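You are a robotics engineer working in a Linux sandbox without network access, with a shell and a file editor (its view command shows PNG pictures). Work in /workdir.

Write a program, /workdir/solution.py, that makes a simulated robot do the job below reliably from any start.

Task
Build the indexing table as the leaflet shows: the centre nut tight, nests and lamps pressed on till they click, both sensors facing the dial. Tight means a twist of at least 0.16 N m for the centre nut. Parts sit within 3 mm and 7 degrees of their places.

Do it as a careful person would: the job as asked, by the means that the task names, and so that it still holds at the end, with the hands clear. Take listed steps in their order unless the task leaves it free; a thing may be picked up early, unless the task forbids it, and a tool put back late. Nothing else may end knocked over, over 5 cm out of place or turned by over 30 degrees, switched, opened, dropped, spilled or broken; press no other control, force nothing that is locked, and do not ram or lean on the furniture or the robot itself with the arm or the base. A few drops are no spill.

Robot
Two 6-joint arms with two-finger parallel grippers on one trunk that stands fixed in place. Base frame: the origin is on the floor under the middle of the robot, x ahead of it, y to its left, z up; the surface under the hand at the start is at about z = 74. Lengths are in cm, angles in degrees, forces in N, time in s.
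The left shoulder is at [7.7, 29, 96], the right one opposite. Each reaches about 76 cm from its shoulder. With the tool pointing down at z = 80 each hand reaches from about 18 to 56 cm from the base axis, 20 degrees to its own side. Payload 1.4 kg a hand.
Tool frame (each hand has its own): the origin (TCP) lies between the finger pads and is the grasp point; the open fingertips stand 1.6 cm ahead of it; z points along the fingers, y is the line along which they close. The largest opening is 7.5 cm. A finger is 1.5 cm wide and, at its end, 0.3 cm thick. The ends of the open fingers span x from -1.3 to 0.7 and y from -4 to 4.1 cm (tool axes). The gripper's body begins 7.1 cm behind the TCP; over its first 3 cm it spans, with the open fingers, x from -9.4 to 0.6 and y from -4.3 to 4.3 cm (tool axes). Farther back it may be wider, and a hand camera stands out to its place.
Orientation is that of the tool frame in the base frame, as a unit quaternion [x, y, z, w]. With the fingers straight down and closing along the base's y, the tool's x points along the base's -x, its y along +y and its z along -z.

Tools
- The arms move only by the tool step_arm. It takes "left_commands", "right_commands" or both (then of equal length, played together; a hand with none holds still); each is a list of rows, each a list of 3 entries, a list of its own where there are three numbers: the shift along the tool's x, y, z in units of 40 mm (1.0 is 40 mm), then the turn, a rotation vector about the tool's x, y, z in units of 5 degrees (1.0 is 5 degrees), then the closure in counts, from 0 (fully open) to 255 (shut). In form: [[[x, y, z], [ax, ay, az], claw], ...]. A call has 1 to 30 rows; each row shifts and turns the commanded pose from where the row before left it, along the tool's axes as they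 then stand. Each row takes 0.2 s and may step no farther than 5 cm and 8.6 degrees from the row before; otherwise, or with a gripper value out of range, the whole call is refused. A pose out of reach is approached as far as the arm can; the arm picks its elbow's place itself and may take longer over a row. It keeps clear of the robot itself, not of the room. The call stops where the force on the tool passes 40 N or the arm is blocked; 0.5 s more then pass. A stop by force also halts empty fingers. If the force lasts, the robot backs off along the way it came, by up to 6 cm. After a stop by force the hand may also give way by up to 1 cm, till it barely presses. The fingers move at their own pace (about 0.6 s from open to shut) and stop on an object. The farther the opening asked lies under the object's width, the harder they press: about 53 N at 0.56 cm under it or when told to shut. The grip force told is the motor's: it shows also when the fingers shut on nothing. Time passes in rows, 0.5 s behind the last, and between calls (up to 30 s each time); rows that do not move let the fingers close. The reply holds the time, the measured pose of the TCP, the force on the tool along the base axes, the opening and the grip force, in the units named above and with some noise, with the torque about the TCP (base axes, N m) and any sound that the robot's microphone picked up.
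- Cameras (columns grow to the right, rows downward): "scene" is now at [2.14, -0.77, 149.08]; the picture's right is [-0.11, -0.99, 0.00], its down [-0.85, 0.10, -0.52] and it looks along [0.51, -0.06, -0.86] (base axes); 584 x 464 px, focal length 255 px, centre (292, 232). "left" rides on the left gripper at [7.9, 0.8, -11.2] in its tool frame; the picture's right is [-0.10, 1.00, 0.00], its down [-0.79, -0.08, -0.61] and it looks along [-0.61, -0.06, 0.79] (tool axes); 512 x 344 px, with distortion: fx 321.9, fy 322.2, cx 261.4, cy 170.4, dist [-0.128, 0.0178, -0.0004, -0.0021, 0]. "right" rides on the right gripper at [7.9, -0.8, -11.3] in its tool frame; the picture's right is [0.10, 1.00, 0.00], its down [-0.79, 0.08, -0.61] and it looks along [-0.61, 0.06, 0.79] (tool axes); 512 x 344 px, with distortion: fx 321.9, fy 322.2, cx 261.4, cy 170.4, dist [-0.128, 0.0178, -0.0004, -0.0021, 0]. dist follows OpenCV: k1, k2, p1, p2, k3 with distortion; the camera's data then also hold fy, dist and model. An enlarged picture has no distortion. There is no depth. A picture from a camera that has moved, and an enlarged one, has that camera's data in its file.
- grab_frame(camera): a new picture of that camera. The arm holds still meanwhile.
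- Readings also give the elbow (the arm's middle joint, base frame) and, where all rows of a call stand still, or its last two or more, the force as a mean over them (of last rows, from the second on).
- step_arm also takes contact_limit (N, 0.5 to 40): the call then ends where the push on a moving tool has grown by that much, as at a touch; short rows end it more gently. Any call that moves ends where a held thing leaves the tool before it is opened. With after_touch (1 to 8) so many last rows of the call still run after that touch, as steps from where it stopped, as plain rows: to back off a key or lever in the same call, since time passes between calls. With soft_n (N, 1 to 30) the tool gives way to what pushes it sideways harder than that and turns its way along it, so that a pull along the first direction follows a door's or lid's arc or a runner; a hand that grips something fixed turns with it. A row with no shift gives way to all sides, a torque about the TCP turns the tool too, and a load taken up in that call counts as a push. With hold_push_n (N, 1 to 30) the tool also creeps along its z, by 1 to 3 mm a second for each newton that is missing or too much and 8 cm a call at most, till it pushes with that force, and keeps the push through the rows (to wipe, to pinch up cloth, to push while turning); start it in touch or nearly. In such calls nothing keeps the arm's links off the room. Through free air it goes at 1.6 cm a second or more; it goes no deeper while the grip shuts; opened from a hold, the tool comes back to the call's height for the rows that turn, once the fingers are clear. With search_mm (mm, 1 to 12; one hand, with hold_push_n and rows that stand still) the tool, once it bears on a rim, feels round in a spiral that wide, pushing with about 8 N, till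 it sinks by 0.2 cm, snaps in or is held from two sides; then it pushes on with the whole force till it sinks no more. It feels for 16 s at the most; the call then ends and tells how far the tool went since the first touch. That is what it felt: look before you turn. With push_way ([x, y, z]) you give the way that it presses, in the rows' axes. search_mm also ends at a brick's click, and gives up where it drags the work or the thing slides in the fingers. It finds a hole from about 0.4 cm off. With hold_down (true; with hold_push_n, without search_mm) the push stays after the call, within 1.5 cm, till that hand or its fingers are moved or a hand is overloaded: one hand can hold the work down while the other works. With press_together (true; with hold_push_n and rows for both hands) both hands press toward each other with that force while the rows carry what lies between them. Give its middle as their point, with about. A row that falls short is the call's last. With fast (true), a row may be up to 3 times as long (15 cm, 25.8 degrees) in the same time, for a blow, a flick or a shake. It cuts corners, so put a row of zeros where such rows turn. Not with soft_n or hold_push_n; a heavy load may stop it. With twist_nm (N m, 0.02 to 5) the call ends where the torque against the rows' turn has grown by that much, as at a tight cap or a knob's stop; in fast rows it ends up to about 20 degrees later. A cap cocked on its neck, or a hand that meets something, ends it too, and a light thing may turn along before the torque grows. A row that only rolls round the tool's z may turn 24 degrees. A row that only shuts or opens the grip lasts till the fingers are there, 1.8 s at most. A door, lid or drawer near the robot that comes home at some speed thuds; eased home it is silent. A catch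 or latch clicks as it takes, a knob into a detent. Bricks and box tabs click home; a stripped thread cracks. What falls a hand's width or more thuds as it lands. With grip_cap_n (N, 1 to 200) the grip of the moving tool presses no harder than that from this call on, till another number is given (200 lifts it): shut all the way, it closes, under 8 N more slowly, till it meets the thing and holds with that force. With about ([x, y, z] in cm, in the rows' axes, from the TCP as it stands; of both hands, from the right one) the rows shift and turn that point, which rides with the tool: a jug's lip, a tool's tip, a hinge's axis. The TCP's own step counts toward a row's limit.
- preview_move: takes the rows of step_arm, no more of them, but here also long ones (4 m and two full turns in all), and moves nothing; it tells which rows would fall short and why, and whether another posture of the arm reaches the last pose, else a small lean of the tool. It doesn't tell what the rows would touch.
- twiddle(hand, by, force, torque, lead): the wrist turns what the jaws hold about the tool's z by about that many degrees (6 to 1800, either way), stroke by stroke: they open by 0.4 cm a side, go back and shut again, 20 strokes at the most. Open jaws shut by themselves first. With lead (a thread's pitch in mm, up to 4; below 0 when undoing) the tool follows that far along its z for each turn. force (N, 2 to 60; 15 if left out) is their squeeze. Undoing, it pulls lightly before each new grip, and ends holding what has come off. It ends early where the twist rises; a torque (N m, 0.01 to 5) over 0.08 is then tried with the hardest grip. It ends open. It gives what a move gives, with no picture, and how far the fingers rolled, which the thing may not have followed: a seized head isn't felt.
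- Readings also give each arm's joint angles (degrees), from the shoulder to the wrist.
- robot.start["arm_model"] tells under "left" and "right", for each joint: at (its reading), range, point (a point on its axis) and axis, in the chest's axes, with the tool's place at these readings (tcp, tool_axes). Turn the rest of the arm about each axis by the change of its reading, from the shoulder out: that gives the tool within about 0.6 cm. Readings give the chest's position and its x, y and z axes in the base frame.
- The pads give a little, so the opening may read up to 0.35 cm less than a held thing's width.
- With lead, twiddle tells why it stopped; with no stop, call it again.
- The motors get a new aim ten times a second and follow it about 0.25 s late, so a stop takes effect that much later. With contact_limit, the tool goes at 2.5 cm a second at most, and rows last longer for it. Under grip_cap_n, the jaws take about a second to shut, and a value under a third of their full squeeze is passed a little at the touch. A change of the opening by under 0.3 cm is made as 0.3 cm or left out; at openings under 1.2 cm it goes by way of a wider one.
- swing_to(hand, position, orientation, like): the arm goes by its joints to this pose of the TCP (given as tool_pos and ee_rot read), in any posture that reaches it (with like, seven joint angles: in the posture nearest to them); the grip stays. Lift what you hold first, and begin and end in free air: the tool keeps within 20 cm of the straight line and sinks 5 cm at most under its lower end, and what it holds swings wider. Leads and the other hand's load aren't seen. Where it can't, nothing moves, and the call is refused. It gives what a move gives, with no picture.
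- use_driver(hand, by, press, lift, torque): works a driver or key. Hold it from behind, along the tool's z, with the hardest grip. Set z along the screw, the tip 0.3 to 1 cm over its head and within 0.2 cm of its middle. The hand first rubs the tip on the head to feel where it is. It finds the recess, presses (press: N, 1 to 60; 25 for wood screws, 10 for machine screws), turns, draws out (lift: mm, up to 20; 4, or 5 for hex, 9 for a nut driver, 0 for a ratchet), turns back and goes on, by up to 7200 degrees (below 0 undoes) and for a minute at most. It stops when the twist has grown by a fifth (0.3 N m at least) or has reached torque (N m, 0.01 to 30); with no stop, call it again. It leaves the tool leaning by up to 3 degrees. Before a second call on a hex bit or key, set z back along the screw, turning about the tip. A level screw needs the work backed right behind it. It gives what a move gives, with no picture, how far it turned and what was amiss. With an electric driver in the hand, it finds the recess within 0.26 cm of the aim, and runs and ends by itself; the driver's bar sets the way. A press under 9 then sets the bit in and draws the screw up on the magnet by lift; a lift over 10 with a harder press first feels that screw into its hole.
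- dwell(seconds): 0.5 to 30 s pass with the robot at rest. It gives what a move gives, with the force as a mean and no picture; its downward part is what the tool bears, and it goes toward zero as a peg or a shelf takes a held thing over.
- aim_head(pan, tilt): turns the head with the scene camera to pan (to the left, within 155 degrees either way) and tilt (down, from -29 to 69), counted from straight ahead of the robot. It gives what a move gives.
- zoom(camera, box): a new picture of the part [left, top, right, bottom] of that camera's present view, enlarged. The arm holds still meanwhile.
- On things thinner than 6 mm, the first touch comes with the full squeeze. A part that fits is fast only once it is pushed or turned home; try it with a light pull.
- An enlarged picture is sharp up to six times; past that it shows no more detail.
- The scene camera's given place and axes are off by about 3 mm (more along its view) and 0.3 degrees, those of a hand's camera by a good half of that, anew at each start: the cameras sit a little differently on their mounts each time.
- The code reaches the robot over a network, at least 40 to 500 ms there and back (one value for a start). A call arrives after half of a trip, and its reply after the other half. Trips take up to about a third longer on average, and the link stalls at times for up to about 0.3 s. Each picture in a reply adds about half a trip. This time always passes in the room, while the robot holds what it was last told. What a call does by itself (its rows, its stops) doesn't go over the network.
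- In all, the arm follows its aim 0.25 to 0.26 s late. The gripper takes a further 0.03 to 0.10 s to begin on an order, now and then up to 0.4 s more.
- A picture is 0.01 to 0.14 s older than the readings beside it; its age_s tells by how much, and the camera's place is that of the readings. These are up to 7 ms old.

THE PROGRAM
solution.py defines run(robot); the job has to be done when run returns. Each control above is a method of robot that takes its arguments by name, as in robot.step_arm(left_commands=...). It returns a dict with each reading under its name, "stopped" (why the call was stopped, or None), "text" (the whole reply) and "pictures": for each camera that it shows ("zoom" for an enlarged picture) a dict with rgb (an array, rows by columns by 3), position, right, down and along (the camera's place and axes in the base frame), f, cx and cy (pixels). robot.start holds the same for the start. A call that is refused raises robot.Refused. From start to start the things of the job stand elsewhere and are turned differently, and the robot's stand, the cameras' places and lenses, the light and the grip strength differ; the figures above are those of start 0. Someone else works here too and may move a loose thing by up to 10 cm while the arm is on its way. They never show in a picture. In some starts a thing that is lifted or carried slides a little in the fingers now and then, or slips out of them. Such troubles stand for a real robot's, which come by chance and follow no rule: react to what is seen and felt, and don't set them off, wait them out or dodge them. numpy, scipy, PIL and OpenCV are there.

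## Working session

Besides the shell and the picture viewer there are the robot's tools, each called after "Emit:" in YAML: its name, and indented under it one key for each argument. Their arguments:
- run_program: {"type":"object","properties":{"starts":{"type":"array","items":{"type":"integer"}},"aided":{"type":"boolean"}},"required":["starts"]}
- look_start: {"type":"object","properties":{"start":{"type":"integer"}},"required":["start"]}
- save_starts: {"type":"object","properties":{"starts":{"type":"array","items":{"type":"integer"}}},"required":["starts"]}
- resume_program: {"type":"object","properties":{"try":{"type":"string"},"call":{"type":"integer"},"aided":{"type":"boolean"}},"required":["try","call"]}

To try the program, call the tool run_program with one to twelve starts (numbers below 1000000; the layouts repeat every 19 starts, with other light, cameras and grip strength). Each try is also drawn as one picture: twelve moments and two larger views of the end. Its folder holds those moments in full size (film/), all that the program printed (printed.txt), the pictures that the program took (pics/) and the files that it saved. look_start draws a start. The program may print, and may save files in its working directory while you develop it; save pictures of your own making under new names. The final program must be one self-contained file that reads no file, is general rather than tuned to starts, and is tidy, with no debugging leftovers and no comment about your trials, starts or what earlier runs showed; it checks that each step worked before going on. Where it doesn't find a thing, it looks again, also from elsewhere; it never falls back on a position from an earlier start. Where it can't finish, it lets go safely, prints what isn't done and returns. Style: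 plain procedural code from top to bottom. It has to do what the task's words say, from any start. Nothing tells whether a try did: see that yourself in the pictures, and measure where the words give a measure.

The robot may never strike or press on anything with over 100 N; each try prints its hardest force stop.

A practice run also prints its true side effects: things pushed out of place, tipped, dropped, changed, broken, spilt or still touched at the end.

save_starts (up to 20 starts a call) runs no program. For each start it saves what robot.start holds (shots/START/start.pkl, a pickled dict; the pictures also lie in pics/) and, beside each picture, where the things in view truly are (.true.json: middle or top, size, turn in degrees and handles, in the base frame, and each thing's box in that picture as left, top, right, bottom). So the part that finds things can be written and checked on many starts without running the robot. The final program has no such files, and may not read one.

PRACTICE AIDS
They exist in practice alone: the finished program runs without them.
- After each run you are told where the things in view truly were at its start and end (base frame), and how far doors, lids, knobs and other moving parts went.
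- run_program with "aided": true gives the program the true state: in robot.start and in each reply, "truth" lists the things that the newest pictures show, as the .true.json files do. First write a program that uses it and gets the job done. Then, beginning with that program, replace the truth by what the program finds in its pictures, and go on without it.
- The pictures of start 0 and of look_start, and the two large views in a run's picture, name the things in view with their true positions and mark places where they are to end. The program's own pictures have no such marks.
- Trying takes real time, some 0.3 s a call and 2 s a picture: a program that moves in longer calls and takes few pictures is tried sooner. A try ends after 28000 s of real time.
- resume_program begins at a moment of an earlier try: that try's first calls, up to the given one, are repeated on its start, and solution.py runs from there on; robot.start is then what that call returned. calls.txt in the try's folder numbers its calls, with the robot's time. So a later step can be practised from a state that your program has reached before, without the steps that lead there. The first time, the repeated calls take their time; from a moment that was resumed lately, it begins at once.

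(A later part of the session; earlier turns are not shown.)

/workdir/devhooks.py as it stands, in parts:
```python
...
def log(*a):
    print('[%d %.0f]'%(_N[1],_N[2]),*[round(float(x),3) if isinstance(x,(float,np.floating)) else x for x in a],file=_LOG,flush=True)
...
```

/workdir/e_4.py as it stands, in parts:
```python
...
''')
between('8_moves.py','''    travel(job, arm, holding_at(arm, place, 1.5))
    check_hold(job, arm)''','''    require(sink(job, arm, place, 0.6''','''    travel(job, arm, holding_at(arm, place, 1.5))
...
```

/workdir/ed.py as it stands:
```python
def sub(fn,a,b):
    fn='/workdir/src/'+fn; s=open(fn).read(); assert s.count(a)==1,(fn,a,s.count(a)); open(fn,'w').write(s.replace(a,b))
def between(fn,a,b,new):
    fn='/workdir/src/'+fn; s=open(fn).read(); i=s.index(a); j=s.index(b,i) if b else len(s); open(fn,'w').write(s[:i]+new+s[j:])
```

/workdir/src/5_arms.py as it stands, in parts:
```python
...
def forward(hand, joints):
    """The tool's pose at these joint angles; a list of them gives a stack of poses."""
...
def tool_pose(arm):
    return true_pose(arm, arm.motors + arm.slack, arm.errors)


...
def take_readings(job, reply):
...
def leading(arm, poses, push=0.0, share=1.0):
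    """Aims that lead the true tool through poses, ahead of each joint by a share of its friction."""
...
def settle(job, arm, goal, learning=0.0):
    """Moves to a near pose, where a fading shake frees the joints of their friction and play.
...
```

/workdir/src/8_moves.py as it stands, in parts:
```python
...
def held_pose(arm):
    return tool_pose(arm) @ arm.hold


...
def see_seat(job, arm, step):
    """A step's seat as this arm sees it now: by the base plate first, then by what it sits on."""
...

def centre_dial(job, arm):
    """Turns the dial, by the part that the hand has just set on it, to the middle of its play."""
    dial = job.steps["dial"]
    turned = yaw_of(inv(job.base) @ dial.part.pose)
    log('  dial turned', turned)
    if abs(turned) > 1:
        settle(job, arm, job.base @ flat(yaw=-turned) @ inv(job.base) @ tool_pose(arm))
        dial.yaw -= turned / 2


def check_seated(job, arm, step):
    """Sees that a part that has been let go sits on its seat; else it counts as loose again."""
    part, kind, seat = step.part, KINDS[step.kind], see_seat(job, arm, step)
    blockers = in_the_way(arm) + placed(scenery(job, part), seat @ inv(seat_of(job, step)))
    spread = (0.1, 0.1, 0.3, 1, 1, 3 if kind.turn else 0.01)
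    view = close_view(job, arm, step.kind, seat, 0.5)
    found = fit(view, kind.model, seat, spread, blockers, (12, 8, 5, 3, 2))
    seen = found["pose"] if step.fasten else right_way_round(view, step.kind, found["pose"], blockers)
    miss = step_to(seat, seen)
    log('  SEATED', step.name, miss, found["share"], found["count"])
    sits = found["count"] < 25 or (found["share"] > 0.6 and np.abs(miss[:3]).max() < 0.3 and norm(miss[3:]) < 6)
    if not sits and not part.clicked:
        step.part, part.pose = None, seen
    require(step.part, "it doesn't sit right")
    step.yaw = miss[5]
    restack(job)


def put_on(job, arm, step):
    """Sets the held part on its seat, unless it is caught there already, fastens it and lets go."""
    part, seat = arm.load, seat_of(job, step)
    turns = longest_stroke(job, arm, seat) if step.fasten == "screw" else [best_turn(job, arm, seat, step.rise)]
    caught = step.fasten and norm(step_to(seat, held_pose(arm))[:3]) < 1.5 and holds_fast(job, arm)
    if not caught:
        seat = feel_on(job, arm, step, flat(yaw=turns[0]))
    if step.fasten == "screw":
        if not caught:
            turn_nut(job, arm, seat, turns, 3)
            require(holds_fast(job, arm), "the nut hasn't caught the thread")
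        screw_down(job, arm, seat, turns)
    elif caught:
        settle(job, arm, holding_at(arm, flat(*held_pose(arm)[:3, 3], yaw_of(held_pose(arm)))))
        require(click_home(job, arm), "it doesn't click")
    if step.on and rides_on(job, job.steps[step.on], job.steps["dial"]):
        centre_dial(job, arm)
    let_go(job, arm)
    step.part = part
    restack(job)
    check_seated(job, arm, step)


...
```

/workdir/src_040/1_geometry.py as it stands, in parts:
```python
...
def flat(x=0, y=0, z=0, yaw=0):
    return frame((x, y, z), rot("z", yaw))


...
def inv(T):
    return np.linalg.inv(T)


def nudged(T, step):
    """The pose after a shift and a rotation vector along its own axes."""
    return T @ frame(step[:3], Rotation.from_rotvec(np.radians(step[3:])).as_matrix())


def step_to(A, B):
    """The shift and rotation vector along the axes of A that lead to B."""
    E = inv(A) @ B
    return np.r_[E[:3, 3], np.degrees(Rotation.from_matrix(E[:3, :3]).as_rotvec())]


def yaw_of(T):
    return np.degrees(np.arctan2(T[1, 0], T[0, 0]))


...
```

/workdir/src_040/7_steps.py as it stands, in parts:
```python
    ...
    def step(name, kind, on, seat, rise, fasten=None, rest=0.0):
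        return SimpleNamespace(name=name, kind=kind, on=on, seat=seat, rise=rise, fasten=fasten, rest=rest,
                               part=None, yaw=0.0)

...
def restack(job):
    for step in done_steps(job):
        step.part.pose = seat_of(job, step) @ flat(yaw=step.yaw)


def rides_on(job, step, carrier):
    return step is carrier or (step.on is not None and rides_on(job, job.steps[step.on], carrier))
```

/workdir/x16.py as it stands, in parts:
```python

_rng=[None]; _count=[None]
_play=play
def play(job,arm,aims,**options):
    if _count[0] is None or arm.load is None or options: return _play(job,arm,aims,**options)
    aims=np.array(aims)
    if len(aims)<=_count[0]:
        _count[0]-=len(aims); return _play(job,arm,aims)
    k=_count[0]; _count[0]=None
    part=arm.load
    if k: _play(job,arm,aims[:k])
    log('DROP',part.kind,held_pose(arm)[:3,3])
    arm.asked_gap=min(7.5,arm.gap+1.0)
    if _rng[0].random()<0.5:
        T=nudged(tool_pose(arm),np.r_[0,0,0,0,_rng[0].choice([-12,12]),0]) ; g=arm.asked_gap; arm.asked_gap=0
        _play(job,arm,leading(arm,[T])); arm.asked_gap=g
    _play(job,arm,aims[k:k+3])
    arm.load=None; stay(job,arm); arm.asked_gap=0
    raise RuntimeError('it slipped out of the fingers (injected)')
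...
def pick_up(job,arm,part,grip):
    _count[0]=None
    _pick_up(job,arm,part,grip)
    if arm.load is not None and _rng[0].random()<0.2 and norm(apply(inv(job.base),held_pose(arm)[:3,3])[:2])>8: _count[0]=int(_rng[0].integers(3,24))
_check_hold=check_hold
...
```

```bash
cd /workdir && python3 - <<'E'
from ed import *
between('8_moves.py','def centre_dial(job, arm):','def check_seated','''def centre_dial(job, arm, step):
    """Turns the dial, by the last part that goes on it, to the middle of its play."""
    dial = job.steps["dial"]
    to_come = [other.name for other in job.steps.values() if other.part is None and rides_on(job, other, dial)]
    for _ in range(3 if to_come == [step.name] else 0):
        see_seat(job, arm, step)
        turned = yaw_of(inv(job.base) @ dial.part.pose)
        log('  dial turned', turned)
        if abs(turned) < 0.7:
            return
        settle(job, arm, job.base @ flat(yaw=-turned) @ inv(job.base) @ tool_pose(arm))
        dial.yaw -= turned / 2
        restack(job)


''')
sub('8_moves.py','''    if step.on and rides_on(job, job.steps[step.on], job.steps["dial"]):
        centre_dial(job, arm)
''','''    centre_dial(job, arm, step)
''')
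s=open('x16.py').read()
s=s.replace("""    if _rng[0].random()<0.5:
        T=nudged(tool_pose(arm),np.r_[0,0,0,0,_rng[0].choice([-12,12]),0]) ; g=arm.asked_gap; arm.asked_gap=0
        _play(job,arm,leading(arm,[T])); arm.asked_gap=g
    _play(job,arm,aims[k:k+3])
""","""    _play(job,arm,aims[max(k-0,0):k+4])
""").replace("    if k: _play(job,arm,aims[:k])\n    log('DROP',part.kind,held_pose(arm)[:3,3])\n    arm.asked_gap=min(7.5,arm.gap+1.0)\n    _play(job,arm,aims[max(k-0,0):k+4])\n",
"""    log('DROP',part.kind,held_pose(arm)[:3,3],'row',k)
    rows=[]
    for i,aim in enumerate(aims[:k+4]):
        st=step_to(*forward(arm.hand,[arm.aim,aim])); arm.aim=aim
        rows.append([(st[:3]/4).tolist(),(st[3:]/5).tolist(),255 if i<k else int(255*(1-(arm.gap+1.0)/7.5))])
    take_readings(job,job.robot.step_arm(**{arm.hand+'_commands':rows})); arm.asked_gap=arm.gap
""")
s=s.replace("_rng[0].random()<0.2 and","_rng[0].random()<{'post':.6,'crank':.4,'star wheel':.4,'tall bush':.3,'short bush':.3,'red lamp':.4,'green lamp':.4,'sensor':.25}.get(part.kind,.06) and _drops[id(part)]<2 and").replace("integers(3,24))","integers(2,14)); _drops[id(part)]+=1").replace("_rng=[None];","_drops=Counter(); _rng=[None];")
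open('x17.py','w').write(s)
E
cat x17.py; python3 build.py x17.py
```

```text
_drops=Counter(); _rng=[None]; _count=[None]
_play=play
def play(job,arm,aims,**options):
    if _count[0] is None or arm.load is None or options: return _play(job,arm,aims,**options)
    aims=np.array(aims)
    if len(aims)<=_count[0]:
        _count[0]-=len(aims); return _play(job,arm,aims)
    k=_count[0]; _count[0]=None
    part=arm.load
    log('DROP',part.kind,held_pose(arm)[:3,3],'row',k)
    rows=[]
    for i,aim in enumerate(aims[:k+4]):
        st=step_to(*forward(arm.hand,[arm.aim,aim])); arm.aim=aim
        rows.append([(st[:3]/4).tolist(),(st[3:]/5).tolist(),255 if i<k else int(255*(1-(arm.gap+1.0)/7.5))])
    take_readings(job,job.robot.step_arm(**{arm.hand+'_commands':rows})); arm.asked_gap=arm.gap
    arm.load=None; stay(job,arm); arm.asked_gap=0
    raise RuntimeError('it slipped out of the fingers (injected)')
_pick_up=pick_up
def pick_up(job,arm,part,grip):
    _count[0]=None
    _pick_up(job,arm,part,grip)
    if arm.load is not None and _rng[0].random()<{'post':.6,'crank':.4,'star wheel':.4,'tall bush':.3,'short bush':.3,'red lamp':.4,'green lamp':.4,'sensor':.25}.get(part.kind,.06) and _drops[id(part)]<2 and norm(apply(inv(job.base),held_pose(arm)[:3,3])[:2])>8: _count[0]=int(_rng[0].integers(2,14)); _drops[id(part)]+=1
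_check_hold=check_hold
def check_hold(job,arm):
    _count[0]=None; _check_hold(job,arm)
def run(robot):
    _rng[0]=np.random.default_rng(int(abs(robot.start['left_tool_pos'][0]*1e4+robot.start['right_tool_pos'][1]*100)))
    robot=_Robot(robot); VERBOSE[0]=False; KEEP[0]=True
    go(new_job(robot))
```

Emit:
run_program:
  starts: [220,221,222,223,224,225,226,227,228,229,230,231]

```text
start 220: the program ran to its end; ended at 1330 s after 859 calls; force stops 0; side effects: none; picture: runs/041_start220/film.png
truly, at the start (base frame, cm): short bush middle [43.5, -19.5, 74.6], turned 153.0 degrees; tall bush middle [62.8, -1.2, 74.9], turned 15.0 degrees; drive crank middle [34.4, -31.2, 75.4], turned 15.0 degrees; star wheel middle [38.5, 21.8, 75.8], turned 89.0 degrees; dial plate middle [54.7, 27.7, 75.1], turned -39.0 degrees; red workpiece middle [46.7, -45.8, 75.2], turned -170.0 degrees; yellow workpiece middle [39.8, -40.5, 75.2], turned 173.0 degrees; green workpiece middle [56.7, -45.9, 75.2], turned 173.0 degrees; blue workpiece middle [61.2, -26.8, 75.2], turned 124.0 degrees; sensor post middle [30.4, 14.6, 77.6], turned 162.0 degrees; light sensor middle [64.0, 47.4, 75.4], turned 156.0 degrees; sensor post middle [32.9, 48.2, 77.6], turned 53.0 degrees; light sensor middle [50.7, 47.1, 75.4], turned -135.0 degrees; centre nut middle [37.2, 34.0, 74.8], turned -82.0 degrees; dial nest middle [61.2, -34.0, 74.9], turned 117.0 degrees; dial nest middle [31.3, -8.6, 74.9], turned -134.0 degrees
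truly, at the end (base frame, cm): short bush middle [46.0, -5.0, 77.2], turned 64.0 degrees; tall bush middle [46.0, 2.0, 77.5], turned 38.0 degrees; drive crank middle [46.0, -6.0, 79.2], turned -90.0 degrees; star wheel middle [46.0, 2.0, 80.2], turned 90.0 degrees; dial plate middle [46.0, 2.0, 82.1], turned 0.0 degrees; red workpiece middle [46.7, -45.8, 75.2], turned -170.0 degrees; yellow workpiece middle [39.8, -40.5, 75.2], turned 173.0 degrees; green workpiece middle [56.7, -45.9, 75.2], turned 173.0 degrees; blue workpiece middle [61.2, -26.8, 75.2], turned 124.0 degrees; sensor post middle [30.4, 14.6, 77.6], turned 162.0 degrees; light sensor middle [64.0, 47.4, 75.4], turned 156.0 degrees; sensor post middle [32.9, 48.2, 77.6], turned 53.0 degrees; light sensor middle [50.7, 47.1, 75.4], turned -135.0 degrees; centre nut middle [46.0, 2.0, 84.1], turned -102.0 degrees; dial nest middle [46.0, 7.4, 82.6], turned -154.0 degrees; dial nest middle [40.2, -1.0, 78.6], turned -87.0 degrees
tall bush: it isn't where it was
nest for blue: it slipped out of the fingers (injected)
nest for blue: it isn't where it was
nest for blue: it isn't where it was
nest for blue: it isn't where it was
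nest for blue: it isn't where it was
nest for blue: it isn't where it was
nest for red: it isn't where it was
nest for red: it isn't where it was
nest for red: it isn't where it was
nest for red: it isn't where it was
nest for red: it isn't where it was
nest for red: no hand gets at it
nest for red: it isn't where it was

start 221: the program ran to its end; ended at 1904 s after 1344 calls; force stops 0; side effects: none; picture: runs/041_start221/film.png
truly, at the start (base frame, cm): short bush middle [52.4, -29.2, 74.6], turned -20.0 degrees; tall bush middle [48.5, 40.7, 74.9], turned 51.0 degrees; drive crank middle [51.5, -48.7, 75.4], turned 150.0 degrees; star wheel middle [69.4, 44.6, 75.8], turned -176.0 degrees; dial plate middle [54.0, 23.5, 75.1], turned -158.0 degrees; red workpiece middle [30.6, -26.8, 75.2], turned 171.0 degrees; yellow workpiece middle [31.0, -13.9, 75.2], turned -132.0 degrees; green workpiece middle [69.9, -25.3, 75.2], turned -64.0 degrees; blue workpiece middle [67.7, -37.0, 75.2], turned 21.0 degrees; sensor post middle [37.7, 24.8, 77.6], turned -41.0 degrees; light sensor middle [70.6, 30.4, 75.4], turned 138.0 degrees; sensor post middle [42.7, 38.9, 77.6], turned 84.0 degrees; light sensor middle [47.8, 48.8, 75.4], turned -20.0 degrees; centre nut middle [33.2, 12.5, 74.8], turned 32.0 degrees; dial nest middle [44.7, -23.8, 74.9], turned 64.0 degrees; dial nest middle [33.2, -45.6, 74.9], turned 116.0 degrees
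truly, at the end (base frame, cm): short bush middle [46.0, -5.0, 77.2], turned -153.0 degrees; tall bush middle [46.0, 2.0, 77.5], turned 16.0 degrees; drive crank middle [46.0, -6.0, 79.2], turned -90.0 degrees; dial plate middle [46.0, 2.0, 82.1], turned 180.0 degrees; red workpiece middle [40.6, 2.0, 83.9], turned 111.0 degrees; yellow workpiece middle [46.0, -3.5, 83.9], turned 139.0 degrees; green workpiece middle [51.3, 1.9, 83.9], turned -64.0 degrees; blue workpiece middle [46.0, 7.4, 83.9], turned 110.0 degrees; sensor post middle [46.0, 11.6, 80.2], turned 0.0 degrees; light sensor middle [46.0, 11.1, 84.2], turned 0.0 degrees; sensor post middle [55.6, 2.0, 80.2], turned 1.0 degrees; light sensor middle [55.1, 2.0, 84.2], turned -89.0 degrees; centre nut middle [46.0, 2.0, 84.1], turned 42.0 degrees; dial nest middle [46.0, -3.4, 82.6], turned -11.0 degrees; dial nest middle [51.4, 2.0, 82.6], turned 80.0 degrees; dial nest middle [40.6, 2.0, 82.6], turned -26.0 degrees
tall bush: it isn't where it was
tall bush: it slipped out of the fingers (injected)
left post: it slipped out of the fingers (injected)
left post: it slipped out of the fingers (injected)
red lamp: it slipped out of the fingers (injected)
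red lamp: it slipped out of the fingers (injected)

start 222: the program ran to its end; ended at 2727 s after 1963 calls; force stops 0; side effects: none; picture: runs/041_start222/film.png
truly, at the start (base frame, cm): short bush middle [59.7, -23.4, 74.6], turned 17.0 degrees; tall bush middle [39.3, 49.5, 74.9], turned -65.0 degrees; drive crank middle [73.4, -18.3, 75.4], turned -36.0 degrees; star wheel middle [40.6, 57.9, 75.8], turned 165.0 degrees; dial plate middle [55.9, 37.3, 75.1], turned 139.0 degrees; red workpiece middle [40.4, -8.6, 75.2], turned -50.0 degrees; yellow workpiece middle [70.6, -35.8, 75.2], turned 157.0 degrees; green workpiece middle [64.3, 13.8, 75.2], turned -130.0 degrees; blue workpiece middle [32.7, -19.9, 75.2], turned 144.0 degrees; sensor post middle [57.1, 58.7, 77.6], turned -92.0 degrees; light sensor middle [51.2, 53.8, 75.4], turned -16.0 degrees; sensor post middle [34.3, 32.6, 77.6], turned -158.0 degrees; light sensor middle [34.7, 40.4, 75.4], turned 109.0 degrees; centre nut middle [33.4, 10.3, 74.8], turned 126.0 degrees; dial nest middle [47.7, -16.4, 74.9], turned -160.0 degrees; dial nest middle [45.6, -31.1, 74.9], turned -63.0 degrees
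truly, at the end (base frame, cm): short bush middle [46.0, 5.0, 77.2], turned 18.0 degrees; tall bush middle [46.0, 12.0, 77.5], turned -101.0 degrees; drive crank middle [46.0, 4.0, 79.2], turned -89.0 degrees; dial plate middle [46.0, 12.0, 82.1], turned -91.0 degrees; red workpiece middle [40.6, 12.1, 83.9], turned -125.0 degrees; yellow workpiece middle [46.0, 6.6, 83.9], turned 167.0 degrees; green workpiece middle [51.4, 11.9, 83.9], turned -132.0 degrees; blue workpiece middle [46.1, 17.4, 83.9], turned -128.0 degrees; sensor post middle [46.0, 21.6, 80.2], turned -179.0 degrees; light sensor middle [55.1, 12.0, 84.2], turned -90.0 degrees; sensor post middle [55.6, 12.0, 80.2], turned 0.0 degrees; light sensor middle [46.0, 21.1, 84.2], turned 0.0 degrees; centre nut middle [46.0, 12.0, 84.1], turned -65.0 degrees; dial nest middle [51.4, 11.9, 82.6], turned -160.0 degrees; dial nest middle [40.6, 12.1, 82.6], turned 21.0 degrees; dial nest middle [46.1, 17.4, 82.6], turned 112.0 degrees
tall bush: it slipped out of the fingers (injected)
tall bush: it slipped out of the fingers (injected)
short bush: it slipped out of the fingers (injected)
crank: it slipped out of the fingers (injected)
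crank: it slipped out of the fingers (injected)
star wheel: it slipped out of the fingers (injected)
nest for red: it slipped out of the fingers (injected)
far post: it slipped out of the fingers (injected)
far post: it slipped out of the fingers (injected)
far post: it slipped out of the fingers

start 223: the program ran to its end; ended at 2341 s after 1470 calls; force stops 0; side effects: none; picture: runs/041_start223/film.png
truly, at the start (base frame, cm): short bush middle [58.5, -23.2, 74.6], turned -75.0 degrees; tall bush middle [30.3, -2.2, 74.9], turned -41.0 degrees; drive crank middle [47.3, -25.4, 75.4], turned -6.0 degrees; star wheel middle [36.0, 36.0, 75.8], turned -74.0 degrees; dial plate middle [51.4, 34.5, 75.1], turned 0.0 degrees; red workpiece middle [70.8, -17.1, 75.2], turned -170.0 degrees; yellow workpiece middle [46.9, -12.8, 75.2], turned 138.0 degrees; green workpiece middle [65.6, 3.2, 75.2], turned -15.0 degrees; blue workpiece middle [51.4, -38.7, 75.2], turned -6.0 degrees; sensor post middle [41.6, 55.0, 77.6], turned 84.0 degrees; light sensor middle [36.0, 55.8, 75.4], turned -52.0 degrees; sensor post middle [31.0, 48.1, 77.6], turned 19.0 degrees; light sensor middle [66.3, 53.5, 75.4], turned 82.0 degrees; centre nut middle [62.1, 27.7, 74.8], turned -96.0 degrees; dial nest middle [58.6, -16.5, 74.9], turned 161.0 degrees; dial nest middle [62.3, 12.0, 74.9], turned 175.0 degrees
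truly, at the end (base frame, cm): short bush middle [46.0, 5.0, 77.2], turned 10.0 degrees; tall bush middle [46.0, 12.0, 77.5], turned -8.0 degrees; drive crank middle [46.0, 4.0, 79.2], turned -90.0 degrees; star wheel middle [46.0, 12.0, 80.2], turned -90.0 degrees; dial plate middle [46.0, 12.0, 82.1], turned 180.0 degrees; red workpiece middle [40.6, 12.1, 83.9], turned 169.0 degrees; yellow workpiece middle [46.0, 6.6, 83.9], turned 63.0 degrees; green workpiece middle [51.4, 11.9, 83.9], turned -17.0 degrees; blue workpiece middle [46.0, 17.3, 83.9], turned 81.0 degrees; sensor post middle [55.6, 12.0, 80.2], turned 0.0 degrees; light sensor middle [55.1, 12.0, 84.2], turned -90.0 degrees; sensor post middle [46.0, 21.6, 80.2], turned -180.0 degrees; light sensor middle [46.0, 21.2, 84.2], turned 1.0 degrees; centre nut middle [46.0, 12.0, 84.1], turned -96.0 degrees; dial nest middle [45.9, 6.6, 82.6], turned -144.0 degrees; dial nest middle [40.6, 12.0, 82.6], turned -77.0 degrees
tall bush: it slipped out of the fingers (injected)
tall bush: it slipped out of the fingers (injected)
star wheel: it slipped out of the fingers (injected)
nest for red: it slipped out of the fingers (injected)
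red workpiece: it slipped out of the fingers (injected)
far post: it slipped out of the fingers (injected)
left post: it slipped out of the fingers (injected)
far sensor: it slipped out of the fingers (injected)
far sensor: it slipped out of the fingers (injected)
green lamp: it slipped out of the fingers (injected)

start 224: the program ran to its end; ended at 1928 s after 1248 calls; force stops 0; side effects: none; picture: runs/041_start224/film.png
truly, at the start (base frame, cm): short bush middle [33.1, -18.5, 74.6], turned -138.0 degrees; tall bush middle [41.2, 43.3, 74.9], turned -98.0 degrees; drive crank middle [35.9, -28.4, 75.4], turned 28.0 degrees; star wheel middle [33.9, 27.1, 75.8], turned -155.0 degrees; dial plate middle [56.6, 25.1, 75.1], turned 175.0 degrees; red workpiece middle [55.2, -26.3, 75.2], turned 167.0 degrees; yellow workpiece middle [54.5, -34.8, 75.2], turned -81.0 degrees; green workpiece middle [49.0, -28.7, 75.2], turned 92.0 degrees; blue workpiece middle [38.2, -41.7, 75.2], turned 173.0 degrees; sensor post middle [35.1, 17.5, 77.6], turned 136.0 degrees; light sensor middle [44.8, 21.2, 75.4], turned 47.0 degrees; sensor post middle [43.2, 32.9, 77.6], turned -38.0 degrees; centre nut middle [33.0, 9.9, 74.8], turned -164.0 degrees; dial nest middle [61.9, -12.4, 74.9], turned -168.0 degrees; dial nest middle [32.8, -1.2, 74.9], turned -147.0 degrees; dial nest middle [52.8, -44.3, 74.9], turned 101.0 degrees
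truly, at the end (base frame, cm): short bush middle [46.0, -5.0, 77.2], turned -7.0 degrees; drive crank middle [46.0, -6.0, 79.2], turned -90.0 degrees; star wheel middle [46.0, 2.0, 80.2], turned 179.0 degrees; dial plate middle [46.0, 2.0, 82.1], turned 179.0 degrees; red workpiece middle [40.6, 2.1, 83.9], turned -73.0 degrees; yellow workpiece middle [45.9, -3.4, 83.9], turned -138.0 degrees; green workpiece middle [51.4, 1.9, 83.9], turned 27.0 degrees; blue workpiece middle [46.1, 7.4, 83.9], turned 130.0 degrees; sensor post middle [55.6, 2.0, 80.2], turned 90.0 degrees; light sensor middle [46.0, 11.2, 84.2], turned 1.0 degrees; sensor post middle [46.0, 11.6, 80.2], turned -180.0 degrees; light sensor middle [55.2, 2.1, 84.2], turned -90.0 degrees; centre nut middle [46.0, 2.0, 84.1], turned -14.0 degrees; dial nest middle [40.6, 2.1, 82.6], turned 140.0 degrees; dial nest middle [46.0, 7.4, 82.6], turned 61.0 degrees; dial nest middle [45.9, -3.4, 82.6], turned -56.0 degrees
short bush: it slipped out of the fingers (injected)
far post: it slipped out of the fingers (injected)
far sensor: it slipped out of the fingers (injected)
left sensor: it slipped out of the fingers (injected)

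start 225: the program ran to its end; ended at 1132 s after 824 calls; force stops 0; side effects: none; picture: runs/041_start225/film.png
truly, at the start (base frame, cm): short bush middle [39.2, -14.2, 74.6], turned 106.0 degrees; tall bush middle [37.7, 12.8, 74.9], turned 161.0 degrees; drive crank middle [59.5, -34.2, 75.4], turned -101.0 degrees; star wheel middle [38.3, 32.3, 75.8], turned 39.0 degrees; dial plate middle [55.3, 36.1, 75.1], turned -94.0 degrees; red workpiece middle [46.3, -21.6, 75.2], turned 128.0 degrees; yellow workpiece middle [40.8, -26.2, 75.2], turned -174.0 degrees; green workpiece middle [50.1, -14.3, 75.2], turned -56.0 degrees; blue workpiece middle [42.5, -48.6, 75.2], turned -170.0 degrees; sensor post middle [40.2, 21.5, 77.6], turned -69.0 degrees; light sensor middle [68.9, 38.5, 75.4], turned 98.0 degrees; sensor post middle [70.5, 51.4, 77.6], turned -29.0 degrees; light sensor middle [41.9, 43.2, 75.4], turned -10.0 degrees; dial nest middle [36.6, -0.8, 74.9], turned -103.0 degrees; dial nest middle [67.8, -17.5, 74.9], turned 52.0 degrees; dial nest middle [70.3, -0.6, 74.9], turned -77.0 degrees
truly, at the end (base frame, cm): short bush middle [51.0, 0.0, 77.2], turned 46.0 degrees; tall bush middle [51.0, 7.0, 77.5], turned 121.0 degrees; drive crank middle [51.0, -1.0, 79.2], turned -90.0 degrees; star wheel middle [51.0, 7.0, 80.2], turned -1.0 degrees; dial plate middle [51.0, 7.0, 82.1], turned -91.0 degrees; red workpiece middle [46.3, -21.6, 75.2], turned 128.0 degrees; yellow workpiece middle [40.8, -26.2, 75.2], turned -174.0 degrees; green workpiece middle [50.1, -14.3, 75.2], turned -56.0 degrees; blue workpiece middle [42.5, -48.6, 75.2], turned -170.0 degrees; sensor post middle [40.2, 21.5, 77.6],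 turned -69.0 degrees; light sensor middle [68.9, 38.5, 75.4], turned 98.0 degrees; sensor post middle [70.5, 51.4, 77.6], turned -29.0 degrees; light sensor middle [41.9, 43.2, 75.4], turned -10.0 degrees; centre nut middle [51.0, 7.0, 84.1], turned -35.0 degrees; dial nest middle [51.1, 12.4, 82.6], turned 126.0 degrees; dial nest middle [50.9, 1.6, 82.6], turned 96.0 degrees
tall bush: it slipped out of the fingers (injected)
tall bush: it slipped out of the fingers (injected)
nest for red: the jaws missed it
nest for red: no hand gets at it
nest for red: no hand gets at it
nest for red: no hand gets at it
nest for red: no hand gets at it
nest for red: no hand gets at it
nest for red: no hand gets at it

start 226: the program ran to its end; ended at 1920 s after 1320 calls; force stops 0; side effects: none; picture: runs/041_start226/film.png
truly, at the start (base frame, cm): short bush middle [30.2, 11.0, 74.6], turned -20.0 degrees; tall bush middle [30.3, 20.2, 74.9], turned 8.0 degrees; drive crank middle [34.0, -22.7, 75.4], turned -8.0 degrees; star wheel middle [35.9, 30.8, 75.8], turned -85.0 degrees; dial plate middle [53.5, 26.0, 75.1], turned 36.0 degrees; red workpiece middle [61.5, -24.4, 75.2], turned -108.0 degrees; yellow workpiece middle [35.0, -33.6, 75.2], turned -73.0 degrees; green workpiece middle [34.4, -45.4, 75.2], turned -179.0 degrees; blue workpiece middle [44.5, -43.7, 75.2], turned -17.0 degrees; sensor post middle [41.9, 51.2, 77.6], turned 57.0 degrees; light sensor middle [64.1, 43.4, 75.4], turned -12.0 degrees; sensor post middle [37.8, 19.5, 77.6], turned -70.0 degrees; light sensor middle [58.0, 42.3, 75.4], turned 125.0 degrees; centre nut middle [61.9, -2.3, 74.8], turned 68.0 degrees; dial nest middle [66.2, -13.8, 74.9],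 turned -165.0 degrees; dial nest middle [31.5, 3.6, 74.9], turned 116.0 degrees
truly, at the end (base frame, cm): short bush middle [46.0, -5.0, 77.2], turned -81.0 degrees; tall bush middle [46.0, 2.0, 77.5], turned -102.0 degrees; drive crank middle [46.0, -6.0, 79.2], turned -90.0 degrees; star wheel middle [46.0, 2.0, 80.2], turned -91.0 degrees; dial plate middle [46.0, 2.0, 82.1], turned 89.0 degrees; red workpiece middle [40.6, 2.0, 83.9], turned -160.0 degrees; yellow workpiece middle [45.9, -3.5, 83.9], turned -154.0 degrees; green workpiece middle [51.4, 1.9, 83.9], turned -177.0 degrees; blue workpiece middle [46.0, 7.3, 83.9], turned -44.0 degrees; sensor post middle [55.6, 2.0, 80.2], turned -1.0 degrees; light sensor middle [46.0, 11.1, 84.2], turned 0.0 degrees; sensor post middle [46.0, 11.6, 80.2], turned -180.0 degrees; light sensor middle [55.1, 2.0, 84.2], turned -91.0 degrees; centre nut middle [46.0, 2.0, 84.1], turned 138.0 degrees; dial nest middle [40.6, 2.1, 82.6], turned 144.0 degrees; dial nest middle [46.1, 7.4, 82.6], turned -35.0 degrees
far post: it slipped out of the fingers (injected)
far post: it slipped out of the fingers (injected)
far post: it slipped out of the fingers (injected)
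red lamp: it slipped out of the fingers (injected)
red lamp: it slipped out of the fingers (injected)

start 227: the program ran to its end; ended at 1913 s after 1313 calls; force stops 0; side effects: none; picture: runs/041_start227/film.png
truly, at the start (base frame, cm): short bush middle [60.1, -16.7, 74.6], turned 50.0 degrees; tall bush middle [48.9, 59.0, 74.9], turned 37.0 degrees; drive crank middle [35.4, -3.8, 75.4], turned -149.0 degrees; star wheel middle [29.9, 38.7, 75.8], turned 122.0 degrees; dial plate middle [48.0, 41.6, 75.1], turned -81.0 degrees; red workpiece middle [38.5, -22.3, 75.2], turned 1.0 degrees; yellow workpiece middle [29.6, -32.7, 75.2], turned -166.0 degrees; green workpiece middle [25.6, -13.0, 75.2], turned 22.0 degrees; blue workpiece middle [46.1, -5.2, 75.2], turned 147.0 degrees; sensor post middle [37.6, 54.5, 77.6], turned 172.0 degrees; light sensor middle [54.6, 56.3, 75.4], turned 71.0 degrees; sensor post middle [62.6, 62.7, 77.6], turned 153.0 degrees; light sensor middle [62.5, 39.8, 75.4], turned 157.0 degrees; centre nut middle [30.3, 57.2, 74.8], turned 43.0 degrees; dial nest middle [62.2, 1.4, 74.9], turned 173.0 degrees; dial nest middle [60.3, 12.2, 74.9], turned -47.0 degrees
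truly, at the end (base frame, cm): short bush middle [41.0, 10.0, 77.2], turned 82.0 degrees; drive crank middle [41.0, 9.0, 79.2], turned -90.0 degrees; star wheel middle [41.0, 17.0, 80.2], turned 90.0 degrees; dial plate middle [41.0, 17.0, 82.1], turned -90.0 degrees; red workpiece middle [35.7, 17.0, 83.9], turned -30.0 degrees; yellow workpiece middle [41.1, 11.6, 83.9], turned 162.0 degrees; green workpiece middle [46.4, 17.0, 83.9], turned 77.0 degrees; blue workpiece middle [41.0, 22.3, 83.9], turned 47.0 degrees; sensor post middle [50.6, 17.0, 80.2], turned 89.0 degrees; light sensor middle [41.0, 26.1, 84.2], turned -1.0 degrees; sensor post middle [41.0, 26.6, 80.2], turned 179.0 degrees; light sensor middle [50.2, 17.0, 84.2], turned -91.0 degrees; centre nut middle [41.0, 17.0, 84.1], turned -46.0 degrees; dial nest middle [35.6, 17.0, 82.6], turned 152.0 degrees; dial nest middle [46.4, 17.0, 82.6], turned -27.0 degrees; dial nest middle [41.0, 11.6, 82.6], turned -66.0 degrees
short bush: it slipped out of the fingers (injected)
star wheel: it slipped out of the fingers (injected)
dial: it slipped out of the fingers (injected)
nest for yellow: it slipped out of the fingers (injected)
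left post: it slipped out of the fingers (injected)
left post: it slipped out of the fingers (injected)
left post: it slipped out of the fingers
red lamp: it slipped out of the fingers (injected)

start 228: the program ran to its end; ended at 2274 s after 1516 calls; force stops 0; side effects: none; picture: runs/041_start228/film.png
truly, at the start (base frame, cm): short bush middle [31.6, -18.4, 74.6], turned 41.0 degrees; tall bush middle [51.5, 18.7, 74.9], turned -76.0 degrees; drive crank middle [32.2, -30.2, 75.4], turned 146.0 degrees; star wheel middle [39.4, 37.1, 75.8], turned 179.0 degrees; dial plate middle [69.6, 38.9, 75.1], turned -157.0 degrees; red workpiece middle [48.1, -42.7, 75.2], turned -153.0 degrees; yellow workpiece middle [30.9, -9.7, 75.2], turned 45.0 degrees; green workpiece middle [34.9, -50.9, 75.2], turned 61.0 degrees; blue workpiece middle [67.4, -32.7, 75.2], turned -131.0 degrees; sensor post middle [37.6, 27.2, 77.6], turned 137.0 degrees; light sensor middle [48.7, 39.6, 75.4], turned -104.0 degrees; sensor post middle [61.8, 13.7, 77.6], turned -41.0 degrees; light sensor middle [31.7, 38.9, 75.4], turned 109.0 degrees; centre nut middle [31.3, 3.8, 74.8], turned 169.0 degrees; dial nest middle [45.3, -32.2, 74.9], turned 119.0 degrees; dial nest middle [45.7, -21.7, 74.9], turned 49.0 degrees
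truly, at the end (base frame, cm): short bush middle [46.0, -5.0, 77.2], turned 2.0 degrees; tall bush middle [46.0, 2.0, 77.5], turned -140.0 degrees; drive crank middle [46.0, -6.0, 79.2], turned -90.0 degrees; star wheel middle [46.0, 2.0, 80.2], turned 89.0 degrees; dial plate middle [46.0, 2.0, 82.1], turned 179.0 degrees; red workpiece middle [40.6, 2.0, 83.9], turned 168.0 degrees; yellow workpiece middle [45.9, -3.5, 83.9], turned -45.0 degrees; green workpiece middle [51.3, 1.9, 83.9], turned 28.0 degrees; blue workpiece middle [46.0, 7.3, 83.9], turned -38.0 degrees; sensor post middle [55.6, 2.0, 80.2], turned 90.0 degrees; light sensor middle [41.7, 42.0, 75.4], turned -42.0 degrees; sensor post middle [46.0, 29.5, 77.6], turned 90.0 degrees; light sensor middle [31.7, 38.9, 75.4], turned 109.0 degrees; centre nut middle [46.0, 2.0, 84.1], turned -111.0 degrees; dial nest middle [45.9, -3.4, 82.6], turned -31.0 degrees; dial nest middle [51.4, 1.9, 82.6], turned 165.0 degrees
crank: it slipped out of the fingers (injected)
left post: it slipped out of the fingers (injected)
left post: it slipped out of the fingers (injected)
left post: it doesn't go on
left post: it doesn't go on
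left post: it doesn't go on
left post: it doesn't go on
left post: it doesn't go on

start 229: the program ran to its end; ended at 2577 s after 1670 calls; force stops 0; side effects: none; picture: runs/041_start229/film.png
truly, at the start (base frame, cm): short bush middle [33.7, 19.0, 74.6], turned 65.0 degrees; tall bush middle [31.0, 32.5, 74.9], turned -80.0 degrees; drive crank middle [58.7, -40.2, 75.4], turned 168.0 degrees; star wheel middle [42.2, 55.7, 75.8], turned -168.0 degrees; dial plate middle [46.7, 37.1, 75.1], turned 6.0 degrees; red workpiece middle [59.9, -8.3, 75.2], turned -43.0 degrees; yellow workpiece middle [44.8, -42.5, 75.2], turned -165.0 degrees; green workpiece middle [54.6, -29.3, 75.2], turned -19.0 degrees; blue workpiece middle [49.0, -28.8, 75.2], turned 141.0 degrees; light sensor middle [54.9, 55.9, 75.4], turned -158.0 degrees; sensor post middle [33.0, 38.6, 77.6], turned 26.0 degrees; light sensor middle [59.1, 30.2, 75.4], turned 45.0 degrees; centre nut middle [62.0, 23.3, 74.8], turned -141.0 degrees; dial nest middle [34.1, -7.8, 74.9], turned 73.0 degrees; dial nest middle [32.6, 3.4, 74.9], turned -5.0 degrees; dial nest middle [61.3, 2.5, 74.9], turned 113.0 degrees
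truly, at the end (base frame, cm): short bush middle [46.0, 5.0, 77.2], turned 89.0 degrees; tall bush middle [46.0, 12.0, 77.5], turned -81.0 degrees; drive crank middle [46.0, 4.0, 79.2], turned -90.0 degrees; star wheel middle [46.0, 12.0, 80.2], turned 180.0 degrees; dial plate middle [46.0, 12.0, 82.1], turned 0.0 degrees; red workpiece middle [40.6, 12.0, 83.9], turned -137.0 degrees; yellow workpiece middle [45.9, 6.5, 83.9], turned 150.0 degrees; green workpiece middle [51.3, 12.0, 83.9], turned -63.0 degrees; blue workpiece middle [46.0, 17.3, 83.9], turned 105.0 degrees; sensor post middle [46.0, 21.6, 80.2], turned 90.0 degrees; light sensor middle [46.0, 21.1, 84.2], turned -1.0 degrees; sensor post middle [55.6, 12.0, 80.2], turned 90.0 degrees; light sensor middle [55.1, 12.0, 84.2], turned -90.0 degrees; centre nut middle [46.0, 12.0, 84.1], turned -71.0 degrees; dial nest middle [46.0, 17.4, 82.6], turned -43.0 degrees; dial nest middle [51.4, 12.0, 82.6], turned -176.0 degrees
short bush: it slipped out of the fingers (injected)
crank: it slipped out of the fingers (injected)
star wheel: it slipped out of the fingers (injected)
red workpiece: it isn't where it was
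far post: it slipped out of the fingers (injected)
far post: it slipped out of the fingers (injected)
far sensor: it slipped out of the fingers (injected)
left sensor: it slipped out of the fingers (injected)
red lamp: it slipped out of the fingers (injected)

start 230: the program ran to its end; ended at 2514 s after 1654 calls; force stops 0; side effects: none; picture: runs/041_start230/film.png
truly, at the start (base frame, cm): short bush middle [58.8, -23.5, 74.6], turned 43.0 degrees; tall bush middle [34.7, 33.5, 74.9], turned -81.0 degrees; drive crank middle [39.8, -44.1, 75.4], turned -162.0 degrees; star wheel middle [55.5, 44.9, 75.8], turned -150.0 degrees; dial plate middle [59.5, 25.9, 75.1], turned -82.0 degrees; red workpiece middle [52.6, -55.6, 75.2], turned -58.0 degrees; yellow workpiece middle [76.4, -35.2, 75.2], turned 49.0 degrees; green workpiece middle [44.6, -33.4, 75.2], turned -155.0 degrees; blue workpiece middle [34.5, -26.8, 75.2], turned 30.0 degrees; sensor post middle [55.1, 13.2, 77.6], turned 96.0 degrees; light sensor middle [68.4, 3.6, 75.4], turned -105.0 degrees; sensor post middle [39.9, 29.8, 77.6], turned -121.0 degrees; light sensor middle [36.6, 39.3, 75.4], turned 19.0 degrees; centre nut middle [36.9, 2.1, 74.8], turned 114.0 degrees; dial nest middle [69.7, -6.0, 74.9], turned 67.0 degrees; dial nest middle [64.7, -33.1, 74.9], turned -115.0 degrees
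truly, at the end (base frame, cm): short bush middle [51.0, -10.0, 77.2], turned 180.0 degrees; tall bush middle [51.0, -3.0, 77.5], turned -106.0 degrees; drive crank middle [51.0, -11.0, 79.2], turned -90.0 degrees; star wheel middle [51.0, -3.0, 80.2], turned 179.0 degrees; dial plate middle [51.0, -3.0, 82.1], turned -92.0 degrees; red workpiece middle [45.6, -2.9, 83.9], turned -100.0 degrees; yellow workpiece middle [50.8, -8.5, 83.9], turned 78.0 degrees; green workpiece middle [56.4, -3.2, 83.9], turned 156.0 degrees; blue workpiece middle [51.2, 2.4, 83.9], turned -22.0 degrees; sensor post middle [60.6, -3.0, 80.2], turned 90.0 degrees; light sensor middle [51.0, 6.1, 84.2], turned -2.0 degrees; sensor post middle [51.0, 6.6, 80.2], turned 179.0 degrees; light sensor middle [60.1, -3.1, 84.2], turned -90.0 degrees; centre nut middle [51.0, -3.0, 84.1], turned 124.0 degrees; dial nest middle [45.6, -2.9, 82.6], turned -139.0 degrees; dial nest middle [56.4, -3.2, 82.6], turned -82.0 degrees
tall bush: it slipped out of the fingers (injected)
tall bush: it slipped out of the fingers (injected)
short bush: it slipped out of the fingers (injected)
crank: it slipped out of the fingers (injected)
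crank: it slipped out of the fingers (injected)
nest for blue: it isn't where it was
nest for blue: it slipped out of the fingers (injected)
red workpiece: it slipped out of the fingers (injected)
far post: it slipped out of the fingers (injected)
left post: it slipped out of the fingers (injected)
left post: it slipped out of the fingers (injected)
red lamp: it slipped out of the fingers (injected)
red lamp: it slipped out of the fingers (injected)

start 231: the program ran to its end; ended at 1655 s after 1179 calls; force stops 0; side effects: none; picture: runs/041_start231/film.png
truly, at the start (base frame, cm): short bush middle [40.9, -32.7, 74.6], turned 149.0 degrees; tall bush middle [29.1, 49.5, 74.9], turned -147.0 degrees; drive crank middle [33.4, -23.6, 75.4], turned -161.0 degrees; star wheel middle [37.0, 26.3, 75.8], turned 45.0 degrees; dial plate middle [53.5, 30.6, 75.1], turned 173.0 degrees; red workpiece middle [31.1, -4.3, 75.2], turned 71.0 degrees; yellow workpiece middle [63.1, -32.6, 75.2], turned 161.0 degrees; green workpiece middle [66.9, -10.0, 75.2], turned -65.0 degrees; blue workpiece middle [50.0, -38.6, 75.2], turned -145.0 degrees; sensor post middle [48.8, 48.0, 77.6], turned 178.0 degrees; light sensor middle [71.1, 42.8, 75.4], turned -65.0 degrees; sensor post middle [64.9, 30.4, 77.6], turned -82.0 degrees; light sensor middle [35.4, 54.9, 75.4], turned -16.0 degrees; centre nut middle [32.6, 42.6, 74.8], turned -18.0 degrees; dial nest middle [44.1, -22.7, 74.9], turned -54.0 degrees; dial nest middle [73.9, -16.6, 74.9], turned 180.0 degrees
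truly, at the end (base frame, cm): tall bush middle [46.0, 7.0, 77.5], turned 22.0 degrees; drive crank middle [46.0, -1.0, 79.2], turned -90.0 degrees; star wheel middle [46.0, 7.0, 80.2], turned -90.0 degrees; dial plate middle [46.0, 7.0, 82.1], turned 180.0 degrees; red workpiece middle [40.6, 7.0, 83.9], turned -10.0 degrees; yellow workpiece middle [45.9, 1.5, 83.9], turned 127.0 degrees; green workpiece middle [51.3, 6.9, 83.9], turned -62.0 degrees; blue workpiece middle [46.0, 12.3, 83.9], turned -177.0 degrees; sensor post middle [55.6, 7.0, 80.2], turned 90.0 degrees; light sensor middle [46.0, 16.1, 84.2], turned 0.0 degrees; sensor post middle [46.0, 16.6, 80.2], turned 90.0 degrees; light sensor middle [55.2, 7.0, 84.2], turned -90.0 degrees; centre nut middle [46.0, 7.0, 84.1], turned -48.0 degrees; dial nest middle [45.9, 1.6, 82.6], turned 81.0 degrees; dial nest middle [40.6, 7.0, 82.6], turned -169.0 degrees; dial nest middle [46.0, 12.4, 82.6], turned -153.0 degrees
star wheel: it slipped out of the fingers (injected)
left post: it slipped out of the fingers (injected)
left post: it slipped out of the fingers (injected)
far sensor: it slipped out of the fingers (injected)
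```

```bash
cd /workdir; grep -E "TROUBLE|CRASH|SURVEY \[\(|CARRY|REPLAN" runs/041_start225/log.txt | sed 's/array//g; s/  */ /g' | cut -c1-170 | head -34
```

```text
[50 57] CARRY red lamp -> (([ 45., -39.]), 0) right tilt 61.5 short 0.9 cost 33.045 from [ 79.96 -26.74 74. ] lean 0
[97 126] CARRY tall bush -> tall bush left tilt 30.0 short 0.0 cost 1.289 from [38.11 12.59 74. ] lean 0
[115 155] TROUBLE tall bush it slipped out of the fingers (injected) 
[129 162] SURVEY [('tall bush', ([35.89, 10.15, 74. ]), False)]
[129 162] CARRY tall bush -> tall bush left tilt 20.0 short 0.0 cost 1.972 from [35.89 10.15 74. ] lean 0
[145 191] TROUBLE tall bush it slipped out of the fingers (injected) 
[159 198] SURVEY [('tall bush', ([39.73, 8.41, 74. ]), False)]
[159 198] CARRY tall bush -> tall bush right tilt 35.0 short 0.0 cost 2.244 from [39.73 8.41 74. ] lean 0
[192 254] CARRY short bush -> short bush right tilt 25.0 short 0.0 cost 1.219 from [ 39.74 -14.35 74. ] lean 0
[227 298] CARRY crank -> crank right tilt 25.0 short 0.0 cost 0.804 from [ 60.3 -33.34 74. ] lean 0
[264 343] CARRY star wheel -> star wheel left tilt 20.0 short 0.0 cost 0.395 from [38.68 32.17 74. ] lean 0
[297 391] CARRY dial -> dial left tilt 20.0 short 0.0 cost 0.396 from [55.58 35.89 74.05] lean 0
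[335 437] CARRY nut -> centre nut left tilt 25.0 short 0.0 cost 0.617 from [55.57 55.28 74. ] lean 0
[586 798] CARRY nest -> nest for blue left tilt 0.0 short 0.0 cost 0.109 from [37.09 -0.98 74. ] lean 0
[623 854] CARRY nest -> (([ 40., -16.]), 0) right tilt 20.0 short 0.0 cost 2.797 from [ 58.64 -19.64 74. ] lean 0
[647 889] CARRY nest -> nest for green left tilt 25.0 short 0.0 cost 0.934 from [ 40.11 -16.07 74. ] lean 0
[686 946] CARRY nest -> nest for yellow right tilt 35.0 short 0.0 cost 3.633 from [ 68.28 -17.6 74. ] lean 0
[728 1006] CARRY nest -> (([ 40., -16.]), 0) right tilt 57.0 short 0.6 cost 15.488 from [70.73 -0.68 74. ] lean 0
[745 1034] TROUBLE nest for red the jaws missed it 
[759 1043] SURVEY [('nest', ([72.25, 0.42, 74. ]), False)]
[759 1043] TROUBLE nest for red no hand gets at it 
[771 1058] TROUBLE nest for red no hand gets at it 
[783 1072] TROUBLE nest for red no hand gets at it 
[795 1086] TROUBLE nest for red no hand gets at it 
[807 1101] TROUBLE nest for red no hand gets at it 
[819 1117] TROUBLE nest for red no hand gets at it 
```

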